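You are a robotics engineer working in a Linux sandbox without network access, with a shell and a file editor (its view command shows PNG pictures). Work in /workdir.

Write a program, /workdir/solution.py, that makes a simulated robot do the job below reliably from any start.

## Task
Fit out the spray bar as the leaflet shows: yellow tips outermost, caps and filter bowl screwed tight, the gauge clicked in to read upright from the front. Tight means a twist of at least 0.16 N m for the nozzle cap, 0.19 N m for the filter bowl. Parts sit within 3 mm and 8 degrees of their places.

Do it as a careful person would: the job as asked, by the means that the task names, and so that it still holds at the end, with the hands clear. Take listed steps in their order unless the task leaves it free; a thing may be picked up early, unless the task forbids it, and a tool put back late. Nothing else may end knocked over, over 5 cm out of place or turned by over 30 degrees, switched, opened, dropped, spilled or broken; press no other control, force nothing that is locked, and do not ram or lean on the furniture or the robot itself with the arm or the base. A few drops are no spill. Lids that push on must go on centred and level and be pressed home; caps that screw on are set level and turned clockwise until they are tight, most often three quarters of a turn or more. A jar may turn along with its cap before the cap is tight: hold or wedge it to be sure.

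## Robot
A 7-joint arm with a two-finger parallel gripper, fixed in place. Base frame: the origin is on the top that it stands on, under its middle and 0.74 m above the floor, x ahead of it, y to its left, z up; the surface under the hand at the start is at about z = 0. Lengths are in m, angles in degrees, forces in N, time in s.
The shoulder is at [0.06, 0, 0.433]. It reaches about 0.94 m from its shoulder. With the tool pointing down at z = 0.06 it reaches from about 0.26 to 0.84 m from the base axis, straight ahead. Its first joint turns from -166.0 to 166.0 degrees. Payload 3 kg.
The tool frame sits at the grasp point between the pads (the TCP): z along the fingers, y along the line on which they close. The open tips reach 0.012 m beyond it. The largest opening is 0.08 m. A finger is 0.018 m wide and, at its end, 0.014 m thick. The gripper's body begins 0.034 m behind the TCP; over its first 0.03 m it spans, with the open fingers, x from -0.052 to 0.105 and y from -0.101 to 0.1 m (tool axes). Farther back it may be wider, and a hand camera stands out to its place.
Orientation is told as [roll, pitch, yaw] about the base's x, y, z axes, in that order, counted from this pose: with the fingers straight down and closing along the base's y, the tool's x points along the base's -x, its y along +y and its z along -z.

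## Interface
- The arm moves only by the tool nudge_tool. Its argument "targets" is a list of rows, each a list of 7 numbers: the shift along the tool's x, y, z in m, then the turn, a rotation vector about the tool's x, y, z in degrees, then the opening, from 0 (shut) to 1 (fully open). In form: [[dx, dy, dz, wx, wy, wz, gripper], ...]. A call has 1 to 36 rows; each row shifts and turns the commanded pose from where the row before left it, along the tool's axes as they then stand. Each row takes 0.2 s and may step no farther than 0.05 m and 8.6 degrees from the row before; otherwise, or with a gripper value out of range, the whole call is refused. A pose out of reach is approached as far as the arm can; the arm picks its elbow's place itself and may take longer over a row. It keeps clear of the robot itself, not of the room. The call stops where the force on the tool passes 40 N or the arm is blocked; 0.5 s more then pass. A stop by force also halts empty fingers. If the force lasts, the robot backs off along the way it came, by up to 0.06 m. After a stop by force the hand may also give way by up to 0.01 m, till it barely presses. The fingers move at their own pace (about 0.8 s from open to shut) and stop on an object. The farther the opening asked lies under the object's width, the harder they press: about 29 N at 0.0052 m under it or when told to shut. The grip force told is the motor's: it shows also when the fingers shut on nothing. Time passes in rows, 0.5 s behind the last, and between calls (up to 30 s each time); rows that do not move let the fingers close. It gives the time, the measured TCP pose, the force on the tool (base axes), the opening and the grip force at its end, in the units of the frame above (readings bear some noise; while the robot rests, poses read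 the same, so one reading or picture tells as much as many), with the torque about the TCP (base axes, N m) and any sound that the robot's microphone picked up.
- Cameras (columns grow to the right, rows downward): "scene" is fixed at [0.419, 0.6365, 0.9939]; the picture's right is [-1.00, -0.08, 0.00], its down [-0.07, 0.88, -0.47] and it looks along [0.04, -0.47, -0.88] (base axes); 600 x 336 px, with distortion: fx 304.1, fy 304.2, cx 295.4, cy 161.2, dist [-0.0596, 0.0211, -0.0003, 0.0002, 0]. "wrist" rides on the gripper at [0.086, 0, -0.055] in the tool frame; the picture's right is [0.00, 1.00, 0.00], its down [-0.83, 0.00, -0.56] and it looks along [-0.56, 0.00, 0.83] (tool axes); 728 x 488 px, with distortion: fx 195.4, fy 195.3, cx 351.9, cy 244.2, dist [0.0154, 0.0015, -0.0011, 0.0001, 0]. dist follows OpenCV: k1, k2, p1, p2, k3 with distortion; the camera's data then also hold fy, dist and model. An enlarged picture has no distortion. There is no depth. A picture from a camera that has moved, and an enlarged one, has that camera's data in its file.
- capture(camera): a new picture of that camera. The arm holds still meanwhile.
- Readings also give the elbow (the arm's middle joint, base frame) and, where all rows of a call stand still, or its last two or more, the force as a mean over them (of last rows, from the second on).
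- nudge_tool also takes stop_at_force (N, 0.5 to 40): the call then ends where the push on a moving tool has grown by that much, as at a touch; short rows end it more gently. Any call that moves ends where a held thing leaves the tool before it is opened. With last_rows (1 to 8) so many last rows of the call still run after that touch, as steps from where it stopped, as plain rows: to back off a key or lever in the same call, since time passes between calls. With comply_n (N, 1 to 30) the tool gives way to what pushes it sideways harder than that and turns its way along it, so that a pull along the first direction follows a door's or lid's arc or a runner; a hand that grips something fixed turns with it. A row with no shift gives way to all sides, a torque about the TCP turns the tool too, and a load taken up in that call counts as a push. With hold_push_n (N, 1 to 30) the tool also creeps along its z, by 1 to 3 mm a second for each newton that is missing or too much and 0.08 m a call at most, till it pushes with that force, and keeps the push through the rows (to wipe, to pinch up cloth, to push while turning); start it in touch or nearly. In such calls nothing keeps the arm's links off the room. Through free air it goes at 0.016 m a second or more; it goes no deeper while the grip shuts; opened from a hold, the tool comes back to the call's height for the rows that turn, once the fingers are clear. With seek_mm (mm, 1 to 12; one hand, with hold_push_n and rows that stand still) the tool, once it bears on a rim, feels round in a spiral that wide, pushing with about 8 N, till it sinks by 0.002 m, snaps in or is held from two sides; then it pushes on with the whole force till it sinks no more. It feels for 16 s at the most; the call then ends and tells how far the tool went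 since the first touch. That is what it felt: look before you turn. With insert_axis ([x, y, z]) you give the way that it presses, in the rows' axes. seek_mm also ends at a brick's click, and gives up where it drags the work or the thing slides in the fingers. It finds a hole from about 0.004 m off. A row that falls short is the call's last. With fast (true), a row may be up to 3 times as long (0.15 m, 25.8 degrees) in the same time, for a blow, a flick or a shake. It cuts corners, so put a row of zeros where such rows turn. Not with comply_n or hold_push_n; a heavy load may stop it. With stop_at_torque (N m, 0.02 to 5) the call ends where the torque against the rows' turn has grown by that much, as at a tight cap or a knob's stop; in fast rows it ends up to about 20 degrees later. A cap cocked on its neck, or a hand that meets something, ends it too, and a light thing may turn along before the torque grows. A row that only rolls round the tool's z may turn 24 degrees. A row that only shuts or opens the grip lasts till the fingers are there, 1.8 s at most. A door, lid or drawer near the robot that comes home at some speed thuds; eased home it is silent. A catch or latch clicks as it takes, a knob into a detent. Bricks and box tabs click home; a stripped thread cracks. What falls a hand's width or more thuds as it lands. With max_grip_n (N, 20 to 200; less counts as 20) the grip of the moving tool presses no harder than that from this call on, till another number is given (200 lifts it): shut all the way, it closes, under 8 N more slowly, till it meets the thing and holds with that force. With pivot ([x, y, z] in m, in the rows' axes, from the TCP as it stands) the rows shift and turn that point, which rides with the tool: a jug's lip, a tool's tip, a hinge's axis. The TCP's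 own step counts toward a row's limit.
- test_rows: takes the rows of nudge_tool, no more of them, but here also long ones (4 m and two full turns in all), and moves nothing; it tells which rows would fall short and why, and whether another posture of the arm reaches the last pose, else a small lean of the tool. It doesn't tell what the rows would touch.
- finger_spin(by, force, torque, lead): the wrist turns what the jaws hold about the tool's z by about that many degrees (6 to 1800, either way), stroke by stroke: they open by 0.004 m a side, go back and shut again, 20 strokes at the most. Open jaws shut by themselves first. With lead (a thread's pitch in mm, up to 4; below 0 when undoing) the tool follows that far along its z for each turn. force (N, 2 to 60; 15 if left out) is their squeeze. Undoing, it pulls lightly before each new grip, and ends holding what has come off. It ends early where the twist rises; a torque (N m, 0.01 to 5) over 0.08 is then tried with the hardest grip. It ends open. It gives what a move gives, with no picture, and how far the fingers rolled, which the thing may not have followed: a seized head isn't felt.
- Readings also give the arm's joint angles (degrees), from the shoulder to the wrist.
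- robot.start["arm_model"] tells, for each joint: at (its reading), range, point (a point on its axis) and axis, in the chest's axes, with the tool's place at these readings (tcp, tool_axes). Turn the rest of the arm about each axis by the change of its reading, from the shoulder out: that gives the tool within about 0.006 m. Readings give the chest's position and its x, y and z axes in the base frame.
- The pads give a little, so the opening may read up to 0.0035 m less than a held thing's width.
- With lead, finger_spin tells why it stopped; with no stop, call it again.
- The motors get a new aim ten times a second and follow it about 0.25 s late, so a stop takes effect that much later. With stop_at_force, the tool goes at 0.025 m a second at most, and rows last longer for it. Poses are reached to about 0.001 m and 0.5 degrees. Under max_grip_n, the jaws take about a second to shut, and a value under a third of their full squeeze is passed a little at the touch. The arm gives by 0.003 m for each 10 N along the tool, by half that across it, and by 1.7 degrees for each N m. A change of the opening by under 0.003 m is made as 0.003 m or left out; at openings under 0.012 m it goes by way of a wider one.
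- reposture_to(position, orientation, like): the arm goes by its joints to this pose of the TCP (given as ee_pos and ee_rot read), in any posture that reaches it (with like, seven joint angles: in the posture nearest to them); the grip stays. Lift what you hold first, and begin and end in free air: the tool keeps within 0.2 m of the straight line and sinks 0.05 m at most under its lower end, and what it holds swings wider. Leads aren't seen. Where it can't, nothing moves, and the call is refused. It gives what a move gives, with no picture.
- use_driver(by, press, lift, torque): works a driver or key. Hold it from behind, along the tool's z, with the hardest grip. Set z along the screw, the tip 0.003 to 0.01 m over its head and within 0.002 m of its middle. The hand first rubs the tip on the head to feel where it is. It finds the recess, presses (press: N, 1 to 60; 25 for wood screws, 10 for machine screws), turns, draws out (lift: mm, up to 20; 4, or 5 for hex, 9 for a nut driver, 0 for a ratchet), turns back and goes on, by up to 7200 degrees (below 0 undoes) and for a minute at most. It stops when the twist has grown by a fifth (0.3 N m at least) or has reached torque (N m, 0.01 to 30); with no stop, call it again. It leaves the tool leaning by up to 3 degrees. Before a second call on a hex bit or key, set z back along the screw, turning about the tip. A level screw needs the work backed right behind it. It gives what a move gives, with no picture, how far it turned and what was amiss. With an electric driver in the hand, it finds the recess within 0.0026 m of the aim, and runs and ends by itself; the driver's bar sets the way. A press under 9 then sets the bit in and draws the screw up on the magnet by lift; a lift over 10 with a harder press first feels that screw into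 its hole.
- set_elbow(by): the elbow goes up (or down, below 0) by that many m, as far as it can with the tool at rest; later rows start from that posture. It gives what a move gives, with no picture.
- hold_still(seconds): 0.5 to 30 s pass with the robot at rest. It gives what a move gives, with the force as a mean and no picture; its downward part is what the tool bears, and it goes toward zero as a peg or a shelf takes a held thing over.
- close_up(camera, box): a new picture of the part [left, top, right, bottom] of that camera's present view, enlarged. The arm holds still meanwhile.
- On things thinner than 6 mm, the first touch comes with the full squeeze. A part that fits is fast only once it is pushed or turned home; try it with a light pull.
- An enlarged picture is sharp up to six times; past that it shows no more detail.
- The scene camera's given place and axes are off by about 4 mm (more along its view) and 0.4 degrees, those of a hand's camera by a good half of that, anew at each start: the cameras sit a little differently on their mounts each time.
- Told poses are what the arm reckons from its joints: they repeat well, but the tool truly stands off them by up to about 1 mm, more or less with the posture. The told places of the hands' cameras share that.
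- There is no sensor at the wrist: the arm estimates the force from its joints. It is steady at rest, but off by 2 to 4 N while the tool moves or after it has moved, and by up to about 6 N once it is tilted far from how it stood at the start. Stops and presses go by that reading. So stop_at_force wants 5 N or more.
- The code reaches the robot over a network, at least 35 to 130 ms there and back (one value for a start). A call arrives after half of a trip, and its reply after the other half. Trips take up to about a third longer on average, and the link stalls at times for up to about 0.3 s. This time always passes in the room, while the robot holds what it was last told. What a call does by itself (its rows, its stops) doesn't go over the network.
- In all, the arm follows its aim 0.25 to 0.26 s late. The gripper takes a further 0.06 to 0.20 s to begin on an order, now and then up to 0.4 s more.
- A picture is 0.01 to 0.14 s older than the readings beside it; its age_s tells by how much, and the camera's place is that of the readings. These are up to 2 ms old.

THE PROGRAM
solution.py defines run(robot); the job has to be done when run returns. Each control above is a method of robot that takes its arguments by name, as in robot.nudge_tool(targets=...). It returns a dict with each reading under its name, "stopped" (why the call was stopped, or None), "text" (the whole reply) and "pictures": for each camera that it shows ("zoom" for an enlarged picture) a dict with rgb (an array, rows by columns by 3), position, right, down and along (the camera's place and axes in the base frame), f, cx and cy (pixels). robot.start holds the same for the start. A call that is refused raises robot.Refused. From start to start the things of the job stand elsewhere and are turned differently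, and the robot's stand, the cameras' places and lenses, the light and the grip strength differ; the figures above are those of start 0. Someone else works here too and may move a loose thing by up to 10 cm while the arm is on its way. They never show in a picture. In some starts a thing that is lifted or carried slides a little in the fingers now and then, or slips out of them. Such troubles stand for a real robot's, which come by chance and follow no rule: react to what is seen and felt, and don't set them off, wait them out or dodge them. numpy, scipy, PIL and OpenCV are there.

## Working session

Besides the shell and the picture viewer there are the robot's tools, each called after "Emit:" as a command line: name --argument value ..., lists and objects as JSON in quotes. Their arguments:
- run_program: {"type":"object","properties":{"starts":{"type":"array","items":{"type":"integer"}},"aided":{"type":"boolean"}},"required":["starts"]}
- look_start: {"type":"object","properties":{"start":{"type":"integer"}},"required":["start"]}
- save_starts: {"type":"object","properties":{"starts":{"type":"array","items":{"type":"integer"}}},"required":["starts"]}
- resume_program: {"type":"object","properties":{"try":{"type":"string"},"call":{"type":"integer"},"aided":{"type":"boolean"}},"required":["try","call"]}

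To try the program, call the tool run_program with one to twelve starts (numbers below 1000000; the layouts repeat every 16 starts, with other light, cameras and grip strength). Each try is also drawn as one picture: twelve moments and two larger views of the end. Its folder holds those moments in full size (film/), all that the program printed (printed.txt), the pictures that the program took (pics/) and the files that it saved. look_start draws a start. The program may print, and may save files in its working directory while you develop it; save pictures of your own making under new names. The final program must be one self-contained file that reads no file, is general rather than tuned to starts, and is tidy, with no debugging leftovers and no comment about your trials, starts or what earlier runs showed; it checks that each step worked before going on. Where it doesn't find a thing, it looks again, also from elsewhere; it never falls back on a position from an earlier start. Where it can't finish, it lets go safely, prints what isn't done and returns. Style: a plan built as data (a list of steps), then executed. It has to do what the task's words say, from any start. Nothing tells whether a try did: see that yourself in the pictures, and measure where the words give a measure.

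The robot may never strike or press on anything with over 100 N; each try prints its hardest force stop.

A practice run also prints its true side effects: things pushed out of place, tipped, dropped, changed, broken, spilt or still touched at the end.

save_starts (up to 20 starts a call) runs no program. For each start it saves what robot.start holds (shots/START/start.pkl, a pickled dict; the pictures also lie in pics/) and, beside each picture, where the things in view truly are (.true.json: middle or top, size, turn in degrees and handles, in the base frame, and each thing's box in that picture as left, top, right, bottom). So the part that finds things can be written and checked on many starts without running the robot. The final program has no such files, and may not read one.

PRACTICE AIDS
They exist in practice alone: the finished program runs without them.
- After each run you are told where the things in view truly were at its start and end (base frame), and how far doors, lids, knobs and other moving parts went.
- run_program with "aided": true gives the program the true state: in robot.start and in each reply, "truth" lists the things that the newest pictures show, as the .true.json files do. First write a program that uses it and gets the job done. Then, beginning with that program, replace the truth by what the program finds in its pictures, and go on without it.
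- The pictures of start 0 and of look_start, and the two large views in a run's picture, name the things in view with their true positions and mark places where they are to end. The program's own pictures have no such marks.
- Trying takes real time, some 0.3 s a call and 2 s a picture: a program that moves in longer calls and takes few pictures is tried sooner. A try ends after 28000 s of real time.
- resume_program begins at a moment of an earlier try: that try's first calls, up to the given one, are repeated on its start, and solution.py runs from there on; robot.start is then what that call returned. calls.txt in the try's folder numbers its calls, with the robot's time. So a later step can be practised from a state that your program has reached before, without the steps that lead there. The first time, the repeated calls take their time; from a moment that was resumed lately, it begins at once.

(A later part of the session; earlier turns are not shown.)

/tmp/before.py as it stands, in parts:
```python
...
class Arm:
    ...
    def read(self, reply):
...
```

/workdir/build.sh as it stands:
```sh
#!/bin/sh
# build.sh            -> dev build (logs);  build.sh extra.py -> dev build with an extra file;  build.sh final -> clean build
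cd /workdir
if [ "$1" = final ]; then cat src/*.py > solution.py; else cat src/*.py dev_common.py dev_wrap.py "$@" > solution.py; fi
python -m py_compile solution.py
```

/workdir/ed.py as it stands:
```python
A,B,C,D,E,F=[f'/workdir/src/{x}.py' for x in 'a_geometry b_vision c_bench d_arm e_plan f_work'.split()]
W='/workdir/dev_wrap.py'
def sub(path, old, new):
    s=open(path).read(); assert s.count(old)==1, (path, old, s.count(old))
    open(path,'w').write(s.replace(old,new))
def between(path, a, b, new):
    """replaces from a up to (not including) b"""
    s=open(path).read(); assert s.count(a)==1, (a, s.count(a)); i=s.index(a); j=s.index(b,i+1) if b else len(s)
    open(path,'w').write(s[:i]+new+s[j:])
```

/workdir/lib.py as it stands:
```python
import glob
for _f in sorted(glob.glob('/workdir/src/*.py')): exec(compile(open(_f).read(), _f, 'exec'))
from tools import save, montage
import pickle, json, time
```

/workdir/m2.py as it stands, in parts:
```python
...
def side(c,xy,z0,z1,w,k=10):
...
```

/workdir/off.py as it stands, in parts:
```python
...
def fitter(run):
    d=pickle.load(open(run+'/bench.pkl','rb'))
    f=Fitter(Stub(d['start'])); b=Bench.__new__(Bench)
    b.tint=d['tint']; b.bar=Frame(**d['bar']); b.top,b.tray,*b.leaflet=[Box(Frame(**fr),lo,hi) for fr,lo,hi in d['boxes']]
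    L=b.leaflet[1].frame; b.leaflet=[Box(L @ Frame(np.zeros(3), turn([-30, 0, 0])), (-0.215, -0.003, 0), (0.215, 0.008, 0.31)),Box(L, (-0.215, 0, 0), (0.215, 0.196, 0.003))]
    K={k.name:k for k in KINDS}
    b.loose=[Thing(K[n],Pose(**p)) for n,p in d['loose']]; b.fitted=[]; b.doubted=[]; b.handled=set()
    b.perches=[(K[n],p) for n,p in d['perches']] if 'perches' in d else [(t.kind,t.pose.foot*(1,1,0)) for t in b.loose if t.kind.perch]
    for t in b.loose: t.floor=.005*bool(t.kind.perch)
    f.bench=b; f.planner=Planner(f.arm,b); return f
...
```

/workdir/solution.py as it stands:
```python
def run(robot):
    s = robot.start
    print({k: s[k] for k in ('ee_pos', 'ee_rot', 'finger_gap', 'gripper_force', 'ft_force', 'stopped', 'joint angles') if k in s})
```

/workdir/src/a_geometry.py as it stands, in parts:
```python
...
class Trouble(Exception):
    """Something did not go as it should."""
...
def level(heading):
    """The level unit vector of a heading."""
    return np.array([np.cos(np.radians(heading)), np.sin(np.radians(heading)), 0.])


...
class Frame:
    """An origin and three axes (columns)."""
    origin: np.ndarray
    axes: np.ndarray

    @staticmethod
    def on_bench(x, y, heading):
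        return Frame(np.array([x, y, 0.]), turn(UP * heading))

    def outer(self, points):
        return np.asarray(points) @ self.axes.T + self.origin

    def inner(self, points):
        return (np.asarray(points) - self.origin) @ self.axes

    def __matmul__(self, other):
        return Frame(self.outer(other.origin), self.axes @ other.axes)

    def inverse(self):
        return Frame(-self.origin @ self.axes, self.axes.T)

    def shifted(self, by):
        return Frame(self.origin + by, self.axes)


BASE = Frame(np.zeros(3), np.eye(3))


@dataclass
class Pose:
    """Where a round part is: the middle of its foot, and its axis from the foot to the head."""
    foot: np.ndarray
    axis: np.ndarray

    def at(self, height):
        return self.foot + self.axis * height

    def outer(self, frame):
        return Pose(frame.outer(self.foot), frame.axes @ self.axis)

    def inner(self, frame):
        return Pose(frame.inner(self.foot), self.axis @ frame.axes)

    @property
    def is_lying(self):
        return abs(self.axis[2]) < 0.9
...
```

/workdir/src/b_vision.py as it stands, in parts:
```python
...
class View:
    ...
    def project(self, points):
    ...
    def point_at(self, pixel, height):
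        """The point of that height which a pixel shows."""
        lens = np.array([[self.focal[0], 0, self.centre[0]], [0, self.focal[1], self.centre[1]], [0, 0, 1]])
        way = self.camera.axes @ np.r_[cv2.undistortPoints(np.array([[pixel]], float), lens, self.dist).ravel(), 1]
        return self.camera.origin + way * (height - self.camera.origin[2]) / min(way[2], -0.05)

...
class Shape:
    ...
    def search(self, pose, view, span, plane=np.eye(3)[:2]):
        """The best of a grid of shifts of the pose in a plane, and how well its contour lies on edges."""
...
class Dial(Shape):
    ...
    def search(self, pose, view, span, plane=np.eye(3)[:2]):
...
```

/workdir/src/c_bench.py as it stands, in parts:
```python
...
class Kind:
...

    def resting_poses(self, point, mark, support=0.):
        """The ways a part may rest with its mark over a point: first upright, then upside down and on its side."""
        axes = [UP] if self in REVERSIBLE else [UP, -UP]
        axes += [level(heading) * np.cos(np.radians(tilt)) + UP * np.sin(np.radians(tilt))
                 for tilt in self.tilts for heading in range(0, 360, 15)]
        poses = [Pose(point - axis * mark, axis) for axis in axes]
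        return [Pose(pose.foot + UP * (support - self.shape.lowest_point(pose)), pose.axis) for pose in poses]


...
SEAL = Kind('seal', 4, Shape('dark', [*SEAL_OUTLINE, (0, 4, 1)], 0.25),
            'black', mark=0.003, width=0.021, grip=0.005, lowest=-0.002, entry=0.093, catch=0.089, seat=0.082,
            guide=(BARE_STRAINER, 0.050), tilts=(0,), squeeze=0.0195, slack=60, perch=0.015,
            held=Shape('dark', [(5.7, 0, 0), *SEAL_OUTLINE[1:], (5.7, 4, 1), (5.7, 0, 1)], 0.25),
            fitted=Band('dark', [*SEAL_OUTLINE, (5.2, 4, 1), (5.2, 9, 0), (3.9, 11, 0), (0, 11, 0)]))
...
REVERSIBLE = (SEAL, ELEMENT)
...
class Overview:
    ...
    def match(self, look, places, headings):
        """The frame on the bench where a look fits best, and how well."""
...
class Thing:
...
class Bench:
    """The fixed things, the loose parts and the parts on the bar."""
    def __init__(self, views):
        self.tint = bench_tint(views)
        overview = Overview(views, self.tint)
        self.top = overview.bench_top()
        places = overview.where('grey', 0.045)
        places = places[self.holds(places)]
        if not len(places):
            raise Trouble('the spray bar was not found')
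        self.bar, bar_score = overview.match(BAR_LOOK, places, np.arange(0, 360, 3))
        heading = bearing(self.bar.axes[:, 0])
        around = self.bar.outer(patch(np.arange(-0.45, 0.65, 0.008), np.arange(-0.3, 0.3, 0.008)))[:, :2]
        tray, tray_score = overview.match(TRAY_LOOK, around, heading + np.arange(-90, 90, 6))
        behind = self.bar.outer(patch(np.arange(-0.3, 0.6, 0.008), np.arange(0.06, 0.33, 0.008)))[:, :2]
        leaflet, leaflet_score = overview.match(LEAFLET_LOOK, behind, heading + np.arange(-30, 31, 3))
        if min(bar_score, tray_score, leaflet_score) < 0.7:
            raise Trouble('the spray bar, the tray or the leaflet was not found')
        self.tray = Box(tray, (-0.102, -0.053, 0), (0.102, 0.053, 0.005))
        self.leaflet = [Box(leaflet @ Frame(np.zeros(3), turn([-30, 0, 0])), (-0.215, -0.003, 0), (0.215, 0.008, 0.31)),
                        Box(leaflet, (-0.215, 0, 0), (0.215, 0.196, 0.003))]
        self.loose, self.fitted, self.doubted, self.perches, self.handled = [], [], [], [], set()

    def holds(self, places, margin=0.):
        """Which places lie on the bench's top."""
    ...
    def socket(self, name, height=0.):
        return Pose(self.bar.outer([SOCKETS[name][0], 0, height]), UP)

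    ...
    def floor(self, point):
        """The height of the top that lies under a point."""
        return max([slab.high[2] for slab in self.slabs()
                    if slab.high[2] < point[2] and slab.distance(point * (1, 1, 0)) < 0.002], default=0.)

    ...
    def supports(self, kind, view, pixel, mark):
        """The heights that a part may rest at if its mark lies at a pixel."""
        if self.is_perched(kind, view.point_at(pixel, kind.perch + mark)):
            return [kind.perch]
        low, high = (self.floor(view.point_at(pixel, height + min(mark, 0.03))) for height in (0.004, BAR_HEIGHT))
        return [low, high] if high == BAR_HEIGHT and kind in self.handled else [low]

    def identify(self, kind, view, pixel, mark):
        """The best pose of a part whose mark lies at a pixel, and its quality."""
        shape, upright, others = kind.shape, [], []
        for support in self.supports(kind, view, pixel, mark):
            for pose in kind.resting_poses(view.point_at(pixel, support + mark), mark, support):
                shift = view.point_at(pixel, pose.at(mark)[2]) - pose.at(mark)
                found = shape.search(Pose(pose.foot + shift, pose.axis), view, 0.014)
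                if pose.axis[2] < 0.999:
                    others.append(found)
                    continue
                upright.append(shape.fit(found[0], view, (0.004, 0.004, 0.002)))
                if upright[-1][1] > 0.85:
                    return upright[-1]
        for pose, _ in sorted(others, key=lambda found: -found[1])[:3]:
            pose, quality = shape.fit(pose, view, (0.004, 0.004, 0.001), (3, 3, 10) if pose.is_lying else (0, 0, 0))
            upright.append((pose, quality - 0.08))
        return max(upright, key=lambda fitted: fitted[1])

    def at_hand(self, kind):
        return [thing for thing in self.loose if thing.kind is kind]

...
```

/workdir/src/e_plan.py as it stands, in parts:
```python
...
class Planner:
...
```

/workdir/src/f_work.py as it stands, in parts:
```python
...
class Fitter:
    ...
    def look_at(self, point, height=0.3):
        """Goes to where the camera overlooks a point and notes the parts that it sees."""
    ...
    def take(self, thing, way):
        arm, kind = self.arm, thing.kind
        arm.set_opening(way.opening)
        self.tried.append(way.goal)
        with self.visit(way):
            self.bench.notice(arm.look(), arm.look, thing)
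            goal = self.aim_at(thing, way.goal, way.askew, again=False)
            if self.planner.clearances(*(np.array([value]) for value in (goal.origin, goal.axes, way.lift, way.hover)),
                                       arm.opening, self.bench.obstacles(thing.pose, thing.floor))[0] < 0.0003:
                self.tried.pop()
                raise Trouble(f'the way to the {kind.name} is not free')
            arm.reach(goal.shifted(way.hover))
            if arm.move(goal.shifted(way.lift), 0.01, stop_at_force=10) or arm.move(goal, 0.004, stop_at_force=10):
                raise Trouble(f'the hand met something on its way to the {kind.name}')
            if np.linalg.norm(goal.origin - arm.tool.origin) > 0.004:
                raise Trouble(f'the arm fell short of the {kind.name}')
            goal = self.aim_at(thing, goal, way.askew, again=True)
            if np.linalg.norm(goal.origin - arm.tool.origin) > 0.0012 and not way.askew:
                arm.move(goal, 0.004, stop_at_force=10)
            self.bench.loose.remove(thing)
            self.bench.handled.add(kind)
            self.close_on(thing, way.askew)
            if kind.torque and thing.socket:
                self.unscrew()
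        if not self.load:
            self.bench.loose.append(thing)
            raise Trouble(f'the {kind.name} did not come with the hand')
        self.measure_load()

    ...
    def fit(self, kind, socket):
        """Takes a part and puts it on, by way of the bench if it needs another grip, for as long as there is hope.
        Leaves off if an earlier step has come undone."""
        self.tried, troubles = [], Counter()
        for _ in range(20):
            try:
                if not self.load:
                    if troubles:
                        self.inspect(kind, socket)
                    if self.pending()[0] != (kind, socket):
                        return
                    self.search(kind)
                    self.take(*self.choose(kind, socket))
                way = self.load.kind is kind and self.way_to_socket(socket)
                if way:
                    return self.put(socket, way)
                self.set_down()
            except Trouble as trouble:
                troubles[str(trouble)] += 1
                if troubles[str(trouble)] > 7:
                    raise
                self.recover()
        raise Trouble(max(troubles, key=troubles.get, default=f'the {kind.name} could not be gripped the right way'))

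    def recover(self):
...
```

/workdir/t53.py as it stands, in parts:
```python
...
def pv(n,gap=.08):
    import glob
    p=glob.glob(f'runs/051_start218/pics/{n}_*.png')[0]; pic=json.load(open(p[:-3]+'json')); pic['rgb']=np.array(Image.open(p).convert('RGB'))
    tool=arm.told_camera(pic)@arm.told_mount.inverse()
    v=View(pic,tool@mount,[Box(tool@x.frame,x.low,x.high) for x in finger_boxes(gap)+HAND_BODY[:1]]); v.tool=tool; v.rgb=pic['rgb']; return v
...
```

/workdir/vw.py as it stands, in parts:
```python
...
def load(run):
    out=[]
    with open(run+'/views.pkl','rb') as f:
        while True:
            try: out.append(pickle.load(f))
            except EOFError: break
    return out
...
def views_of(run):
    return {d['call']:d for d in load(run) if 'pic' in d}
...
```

```bash
cd /workdir; cat > t54.py <<'E'
import glob,re,numpy as np
from scipy.spatial.transform import Rotation as Ro
rows=[]
num=lambda s:np.array([float(x) for x in re.findall(r'-?[\d.]+',s)])
for f in sorted(glob.glob('runs/04[2-9]*/log.txt')+glob.glob('runs/05*/log.txt')):
    L=open(f).read().split('\n'); ring=None
    for i,l in enumerate(L):
        m=re.search(r'locate Sdark.*->\(P\[(.*?)\]',l)
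        if m: ring=num(m.group(1)); ri=i
        if re.match(r'\d+ nudge',l) and 'g 19.5' in l and ring is not None and i-ri<5 and 12<ring[2]<18:
            P=[];tilt=None
            for x in L[i:i+7]:
                m=re.search(r'-> [\d.]+ (\[.*?\]) (\[.*?\]).*gap ([\d.]+) ([\d.]+)',x)
                if m and 'nudge' in x: P.append((num(m.group(1))*1e3,num(m.group(2)),float(m.group(4))))
                m=re.search(r'measure_load.*TRUE.*tilt (\d+)',x)
                if m: tilt=int(m.group(1)); break
            if tilt is not None and len(P)>1:
                ax=Ro.from_euler('xyz',P[0][1],degrees=True).as_matrix()@np.diag([-1,1,-1.])
                off=(P[0][0]+3.4*ax[:,2]-ring)*(1,1,0); drift=(P[1][0]-P[0][0])*(1,1,0); fw=np.cross(ax[:,1],[0,0,1])
                rows.append((tilt,off@ax[:,1],off@fw,drift@ax[:,1],drift@fw,P[0][1][1],np.hypot(ring[0]-60,ring[1]),P[0][2],max(p[2] for p in P)))
            ring=None
R=np.array(rows); print(len(R))
names='tilt offy offx drifty driftx pitch reach f0 fmax'.split()
for k in range(1,9): print(names[k],'sd %.2f mean %.2f'%(R[:,k].std(),R[:,k].mean()),'corr|.| %.2f'%np.corrcoef(np.minimum(R[:,0],12),np.abs(R[:,k]))[0,1],'corr %.2f'%np.corrcoef(np.minimum(R[:,0],12),R[:,k])[0,1])
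np.set_printoptions(precision=1,suppress=True,linewidth=150); print(R[R[:,0]>=7])
E
python t54.py
```

```text
158
offy sd 0.29 mean 0.02 corr|.| 0.21 corr 0.00
offx sd 0.33 mean 0.18 corr|.| 0.08 corr 0.11
drifty sd 0.26 mean 0.00 corr|.| -0.06 corr -0.02
driftx sd 0.33 mean -0.03 corr|.| -0.05 corr -0.13
pitch sd 7.50 mean 3.04 corr|.| -0.12 corr -0.03
reach sd 84.86 mean 656.40 corr|.| -0.04 corr -0.04
f0 sd 2.69 mean 5.16 corr|.| -0.02 corr -0.02
fmax sd 2.61 mean 5.41 corr|.| -0.03 corr -0.03
[[  7.   -0.2   0.2  -0.1  -0.    0.  606.    4.3   4.3]
 [  7.   -0.5   0.7  -0.2  -0.2  10.1 647.3   4.6   4.7]
 [  8.    0.5   0.3  -0.2  -0.1   0.1 744.5   6.4   6.4]
 [  7.   -0.    0.3   0.5   0.4   0.  740.    4.5   4.5]
 [  8.    0.3   0.2   0.1  -0.4   0.  656.5   4.4   4.7]
 [  8.   -0.5   0.6  -0.2  -0.1   9.9 724.    2.9   3.1]
 [  9.    0.3  -0.1   0.1   0.    0.  565.    4.5   4.6]
 [  7.    0.5   0.5  -0.    0.3   0.  656.7   3.8   3.8]
 [  7.    0.4   0.2   0.    0.3   0.1 731.2   5.2   5.9]
 [  8.    0.2   0.    0.2  -0.6  -0.1 610.5   5.4   5.7]
 [  8.    0.2   0.5   0.2  -0.5   0.  565.1   3.4   3.5]
 [  8.   -0.3   0.4  -0.   -0.2  29.8 827.7   4.3   4.3]]
```

```bash
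cd /workdir; python - <<'P'
from ed import *
sub(C, '''    def resting_poses(self, point, mark, support=0.):
        """The ways a part may rest with its mark over a point: first upright, then upside down and on its side."""
        axes = [UP] if self in REVERSIBLE else [UP, -UP]
        axes += [level(heading) * np.cos(np.radians(tilt)) + UP * np.sin(np.radians(tilt))
                 for tilt in self.tilts for heading in range(0, 360, 15)]
''', '''    def resting_poses(self, point, mark, support=0., tilts=()):
        """The ways a part may rest with its mark over a point: first upright, then upside down and on its side."""
        axes = [UP] if self in REVERSIBLE else [UP, -UP]
        axes += [level(heading) * np.cos(np.radians(tilt)) + UP * np.sin(np.radians(tilt))
                 for tilt in tilts or self.tilts for heading in range(0, 360, 15)]
''')
between(C, '''    def identify(self''', '''    def at_hand(self''', '''    @staticmethod
    def candidates(kind, view, pixel, mark, support, tilts=()):
        """The resting poses of a part whose mark lies at a pixel, each shifted onto the edges, with its score."""
        for pose in kind.resting_poses(view.point_at(pixel, support + mark), mark, support, tilts):
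            shift = view.point_at(pixel, pose.at(mark)[2]) - pose.at(mark)
            yield kind.shape.search(Pose(pose.foot + shift, pose.axis), view, 0.014)

    def identify(self, kind, view, pixel, mark):
        """The best pose of a part whose mark lies at a pixel, and its quality."""
        shape, fits, others = kind.shape, [], []
        for support in self.supports(kind, view, pixel, mark):
            for pose, score in self.candidates(kind, view, pixel, mark, support):
                if pose.axis[2] < 0.999:
                    others.append((pose, score))
                    continue
                fits.append(shape.fit(pose, view, (0.004, 0.004, 0.002)))
                if fits[-1][1] > 0.85:
                    return fits[-1]
        for pose, _ in sorted(others, key=lambda found: -found[1])[:3]:
            pose, quality = shape.fit(pose, view, (0.004, 0.004, 0.001), (3, 3, 10) if pose.is_lying else (0, 0, 0))
            fits.append((pose, quality - 0.08))
        if kind is self.elusive:
            fits = [(pose, quality - 0.15 * self.proved_wrong(pose))
                    for pose, quality in fits + self.leaning_fits(kind, view, pixel, mark)]
        return max(fits, key=lambda fitted: fitted[1])

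    def leaning_fits(self, kind, view, pixel, mark):
        """Poses at any tilt, with their qualities, for a part that may lean on something."""
        tilts = range(0 if kind in REVERSIBLE else -60, 61, 20)
        found = self.candidates(kind, view, pixel, mark, self.floor(view.point_at(pixel, 0.02)), tilts)
        fits = [kind.held.fit(pose, view, (0.004, 0.004, 0.004), (12, 12, 12))
                for pose, _ in sorted(found, key=lambda found: -found[1])[:8]]
        return [(pose, quality - 0.1) for pose, quality in fits]

    def proved_wrong(self, pose):
        """Whether a closer look has shown in this step that no part has such a pose."""
        return any(abs(wrong.axis @ pose.axis) > 0.96 and np.linalg.norm(wrong.foot - pose.foot) < 0.008
                   for wrong in self.refuted)

''')
sub(C, '''        self.loose, self.fitted, self.doubted, self.perches, self.handled = [], [], [], [], set()
''', '''        self.loose, self.fitted, self.doubted, self.perches, self.handled = [], [], [], [], set()
        self.elusive, self.refuted = None, []
''')
sub(F, '''            self.bench.loose.remove(thing)
            raise Trouble(f'the {kind.name} is no longer where it was')
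''', '''            self.bench.loose.remove(thing)
            self.bench.refuted.append(before)
            raise Trouble(f'the {kind.name} is no longer where it was')
''')
sub(F, '''        Leaves off if an earlier step has come undone."""
        self.tried, troubles = [], Counter()
''', '''        Leaves off if an earlier step has come undone. When a trouble comes back, the part may be leaning somewhere."""
        self.tried, troubles = [], Counter()
        self.bench.elusive, self.bench.refuted = None, []
''')
sub(F, '''                if troubles[str(trouble)] > 7:
                    raise
''', '''                if troubles[str(trouble)] > 7:
                    raise
                if troubles[str(trouble)] > 1:
                    self.bench.elusive = kind
''')
P
sed -i 's/b.handled=set()/b.handled=set(); b.elusive=None; b.refuted=[]/' off.py
sed -n '/def identify/,/def at_hand/p' src/c_bench.py | tail -5; grep -n "identify\|Bench\." dev_wrap.py | head
cat > t55.py <<'E'
from t53 import *
for n,g in ((547,.08),(554,.032),(561,.08),(572,.032),(579,.08),(601,.032),(619,.032)):
    v=pv(n,g); px=v.project(true); b.handled={SEAL}; b.elusive=SEAL; b.refuted=[]
    for k in range(3):
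        t=time.time(); p,q=b.identify(SEAL,v,px,.003); print(n,k,R(p.at(.002)*1e3),R(p.axis,2),round(q,2),round(time.time()-t,1))
        if abs(p.axis@[-.55,-.69,.48])>.96: break
        b.refuted.append(p)
E
python t55.py
```

```text
        """Whether a closer look has shown in this step that no part has such a pose."""
        return any(abs(wrong.axis @ pose.axis) > 0.96 and np.linalg.norm(wrong.foot - pose.foot) < 0.008
                   for wrong in self.refuted)

    def at_hand(self, kind):
66:_wrap(Bench, 'identify', after=lambda s, r, k, *a: k.name + _fmt(r))
547 0 [821.0, -293.0, 25.0] [0.66, -0.75, -0.07] 0.85 1.6
547 1 [843.0, -294.0, 15.0] [-0.58, -0.65, 0.48] 0.83 1.6
554 0 [834.0, -291.0, 18.0] [-0.45, -0.81, 0.38] 0.81 1.7
561 0 [828.0, -288.0, 25.0] [0.09, -0.95, -0.3] 0.92 1.8
561 1 [833.0, -291.0, 17.0] [-0.56, -0.66, 0.5] 0.9 1.7
572 0 [832.0, -291.0, 20.0] [-0.54, -0.68, 0.49] 0.87 1.7
579 0 [828.0, -288.0, 25.0] [-0.09, 0.95, 0.31] 0.92 1.6
579 1 [833.0, -291.0, 17.0] [-0.56, -0.67, 0.5] 0.9 1.6
601 0 [834.0, -291.0, 18.0] [-0.48, -0.78, 0.41] 0.78 1.6
619 0 [832.0, -291.0, 20.0] [-0.54, -0.68, 0.5] 0.86 1.6
```

```bash
cd /workdir; cat > mkres.py <<'E'
# mkres.py devrun nfitted nsteps -> x_res.py : restores the surveyed bench for resume_program
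import sys,base64
from off import *
from vw import *
run,n,m=sys.argv[1],int(sys.argv[2]),int(sys.argv[3])
d=pickle.load(open(run+'/bench.pkl','rb')); D=views_of(run); v=D[sorted(D)[40]]
mount=Frame(**v['tool']).inverse()@Frame(**v['camera'])
data={k:d[k] for k in d if k!='start'}; data['mount']=(mount.origin,mount.axes)
open('x_res.py','w').write(f'''
import base64, pickle
_D = pickle.loads(base64.b64decode({base64.b64encode(pickle.dumps(data))!r}))
def _survey(f):
    d=_D; b=Bench.__new__(Bench); K={{k.name:k for k in KINDS}}
    b.tint=d['tint']; b.bar=Frame(**d['bar']); b.top,b.tray,*b.leaflet=[Box(Frame(**fr),lo,hi) for fr,lo,hi in d['boxes']]
    loose=[Thing(K[k],Pose(**p)) for k,p in d['loose']]
    b.perches=[(t.kind,t.pose.foot*(1,1,0)) for t in loose if t.kind.perch]
    b.fitted=[Thing(k,b.socket(s,k.seat),s) for k,s in PLAN[:{n}]]; b.handled={{k for k,s in PLAN[:{n}+1]}}
    b.loose=[t for t in loose if t.kind not in b.handled]; b.doubted=[]; b.elusive=None; b.refuted=[]
    f.bench=b; f.planner=Planner(f.arm,b); f.arm.mount=Frame(*d['mount'])
    f.look_at(b.bar.outer([.17,0,0])); f.look_at(b.bar.outer([.5,0,0]))
    PLAN[:]=PLAN[:{n+m}]
Fitter.survey=_survey
''')
E
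python mkres.py runs/052_start218 9 2; ./build.sh x_res.py; tail -25 dev_wrap.py | cut -c1-200
```

```text
Shape.fit = _fit2
for _n in ('fit', 'take', 'put', 'set_down', 'lower', 'look_at', 'screw', 'recover', 'press_home', 'inspect', 'lift_off', 'retire', 'search'): _wrap(Fitter, _n, True)
for _n in ('choose', 'way_to_socket', 'push_down', 'sight_sockets'): _wrap(Fitter, _n)
_wrap(Shape, 'locate', after=lambda sh, r, p, *a: _fmt(sh) + _fmt(p) + '->' + _fmt(r[:2]) + _true(r[0].at(sh.height / 2)))
def _likes(cls):
    f = cls.likeness
    def g(self, pose, view):
        r = _T['like'] = f(self, pose, view); _T['pose'] = pose; return r
    cls.likeness = g
_likes(Shape); _likes(Dial)
_wrap(Fitter, 'measure_load', after=lambda s, r: f"like {_T['like']:.2f} d{_R((_T['pose'].inner(s.arm.tool).foot - s.load.held.foot) * 1e3)} " + _fmt(s.load.held) + f' lean {upright_lean(s.load.held):
_wrap(Bench, 'identify', after=lambda s, r, k, *a: k.name + _fmt(r))
_wrap(Bench, 'notice', after=lambda s, r, *a: ' '.join(str(sum(t.kind is k for t in s.loose)) for k in KINDS))
_wrap(Bench, 'align_bar', after=lambda s, r, S: _fmt(s.bar) + str([(n, _R(s.bar.inner(p) * 1e3 - (SOCKETS[n][0] * 1e3, 0, SOCKETS[n][3][1] * 1e3))) for n, p in S]))
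def _dump(s, r):
    b = s.bench
    _pickle.dump(dict(start={k: v for k, v in _T['tap'].start.items() if k != 'truth'}, tint=b.tint, bar=b.bar.__dict__, boxes=[(x.frame.__dict__, x.low, x.high) for x in (b.top, b.tray, *b.leaflet)],
                      loose=[(t.kind.name, t.pose.__dict__) for t in b.loose], perches=[(k.name, p) for k, p in b.perches]), open('bench.pkl', 'wb'))
    return _fmt(b.loose) + ' mount ' + str(_R(s.arm.mount.origin * 1e3, 2))
_wrap(Fitter, 'survey', after=_dump)
_run = run
def run(robot):
    _T['tap'] = Tap(robot); _T['views'] = open('views.pkl', 'wb')
    try: _run(_T['tap'])
    finally: _T['views'].close()
```

Emit:
resume_program --try "051_start218" --call 487 --aided true

```text
start 218: the program ran to its end; ended at 1060 s after 238 calls; force stops 0; side effects: none; picture: runs/054_start218/film.png
truly, at the start (base frame, m): nozzle strainer middle [0.743, -0.45, 0.022], turned -61.0 degrees; nozzle seal middle [0.837, -0.284, 0.017], turned 180.0 degrees; yellow spray tip middle [0.111, -0.388, 0.011], turned 151.0 degrees; nozzle strainer middle [0.606, -0.387, 0.022], turned 64.0 degrees; nozzle seal middle [0.792, -0.284, 0.017], turned 180.0 degrees; blue spray tip middle [-0.041, -0.241, 0.011], turned -35.0 degrees; nozzle strainer middle [0.612, -0.194, 0.022], turned -22.0 degrees; nozzle seal middle [0.747, -0.284, 0.017], turned 180.0 degrees; blue spray tip middle [0.173, -0.171, 0.011], turned -176.0 degrees; nozzle strainer middle [0.881, -0.231, 0.022], turned 148.0 degrees; nozzle seal middle [0.702, -0.284, 0.017], turned 180.0 degrees; yellow spray tip middle [0.018, -0.213, 0.011], turned 149.0 degrees; filter element middle [0.674, -0.03, 0.028], turned -37.0 degrees; nozzle cap middle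 [0.25, -0.423, 0.014], turned -148.0 degrees; nozzle cap middle [0.098, -0.216, 0.014], turned 155.0 degrees; nozzle cap middle [0.125, -0.33, 0.014], turned -25.0 degrees
truly, at the end (base frame, m): nozzle strainer middle [0.382, -0.3, 0.072], turned -29.0 degrees; nozzle seal middle [0.319, -0.301, 0.084], turned -97.0 degrees; yellow spray tip middle [0.512, -0.3, 0.097], turned -159.0 degrees; nozzle seal middle [0.382, -0.3, 0.084], turned -171.0 degrees; blue spray tip middle [-0.041, -0.241, 0.011], turned -35.0 degrees; nozzle strainer middle [0.447, -0.3, 0.072], turned -26.0 degrees; nozzle seal middle [0.447, -0.3, 0.084], turned -179.0 degrees; blue spray tip middle [0.447, -0.3, 0.097], turned 144.0 degrees; nozzle strainer middle [0.318, -0.3, 0.072], turned -32.0 degrees; yellow spray tip middle [0.018, -0.213, 0.011], turned 149.0 degrees; filter element middle [0.674, -0.03, 0.028], turned -37.0 degrees; nozzle cap middle [0.513, -0.3, 0.079], turned 149.0 degrees; nozzle cap middle [0.098, -0.216, 0.014], turned 155.0 degrees; nozzle cap middle [0.125, -0.33, 0.014], turned -25.0 degrees; nozzle cap middle [0.026, -0.371, 0.014], turned 177.0 degrees; filter bowl middle [0.467, -0.186, 0.023], turned -2.0 degrees
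```

```bash
cd /workdir && cp -r src src_bak11 && ./build.sh final && wc -l solution.py && awk 'length>130' solution.py | wc -l && grep -n "print(" solution.py && diff -r src_bak10 src | head -200
```

```text
2102 solution.py
0
2102:        print(f'Stopped because {reason}. Not done: {left}.')
diff -r src_bak10/c_bench.py src/c_bench.py
35c35
<     def resting_poses(self, point, mark, support=0.):
---
>     def resting_poses(self, point, mark, support=0., tilts=()):
39c39
<                  for tilt in self.tilts for heading in range(0, 360, 15)]
---
>                  for tilt in tilts or self.tilts for heading in range(0, 360, 15)]
212a213
>         self.elusive, self.refuted = None, []
289a291,297
>     @staticmethod
>     def candidates(kind, view, pixel, mark, support, tilts=()):
>         """The resting poses of a part whose mark lies at a pixel, each shifted onto the edges, with its score."""
>         for pose in kind.resting_poses(view.point_at(pixel, support + mark), mark, support, tilts):
>             shift = view.point_at(pixel, pose.at(mark)[2]) - pose.at(mark)
>             yield kind.shape.search(Pose(pose.foot + shift, pose.axis), view, 0.014)
> 
292c300
<         shape, upright, others = kind.shape, [], []
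---
>         shape, fits, others = kind.shape, [], []
294,296c302
<             for pose in kind.resting_poses(view.point_at(pixel, support + mark), mark, support):
<                 shift = view.point_at(pixel, pose.at(mark)[2]) - pose.at(mark)
<                 found = shape.search(Pose(pose.foot + shift, pose.axis), view, 0.014)
---
>             for pose, score in self.candidates(kind, view, pixel, mark, support):
298c304
<                     others.append(found)
---
>                     others.append((pose, score))
300,302c306,308
<                 upright.append(shape.fit(found[0], view, (0.004, 0.004, 0.002)))
<                 if upright[-1][1] > 0.85:
<                     return upright[-1]
---
>                 fits.append(shape.fit(pose, view, (0.004, 0.004, 0.002)))
>                 if fits[-1][1] > 0.85:
>                     return fits[-1]
305,306c311,328
<             upright.append((pose, quality - 0.08))
<         return max(upright, key=lambda fitted: fitted[1])
---
>             fits.append((pose, quality - 0.08))
>         if kind is self.elusive:
>             fits = [(pose, quality - 0.15 * self.proved_wrong(pose))
>                     for pose, quality in fits + self.leaning_fits(kind, view, pixel, mark)]
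>         return max(fits, key=lambda fitted: fitted[1])
> 
>     def leaning_fits(self, kind, view, pixel, mark):
>         """Poses at any tilt, with their qualities, for a part that may lean on something."""
>         tilts = range(0 if kind in REVERSIBLE else -60, 61, 20)
>         found = self.candidates(kind, view, pixel, mark, self.floor(view.point_at(pixel, 0.02)), tilts)
>         fits = [kind.held.fit(pose, view, (0.004, 0.004, 0.004), (12, 12, 12))
>                 for pose, _ in sorted(found, key=lambda found: -found[1])[:8]]
>         return [(pose, quality - 0.1) for pose, quality in fits]
> 
>     def proved_wrong(self, pose):
>         """Whether a closer look has shown in this step that no part has such a pose."""
>         return any(abs(wrong.axis @ pose.axis) > 0.96 and np.linalg.norm(wrong.foot - pose.foot) < 0.008
>                    for wrong in self.refuted)
diff -r src_bak10/f_work.py src/f_work.py
283a284
>             self.bench.refuted.append(before)
548c549
<         Leaves off if an earlier step has come undone."""
---
>         Leaves off if an earlier step has come undone. When a trouble comes back, the part may be leaning somewhere."""
549a551
>         self.bench.elusive, self.bench.refuted = None, []
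566a569,570
>                 if troubles[str(trouble)] > 1:
>                     self.bench.elusive = kind
```

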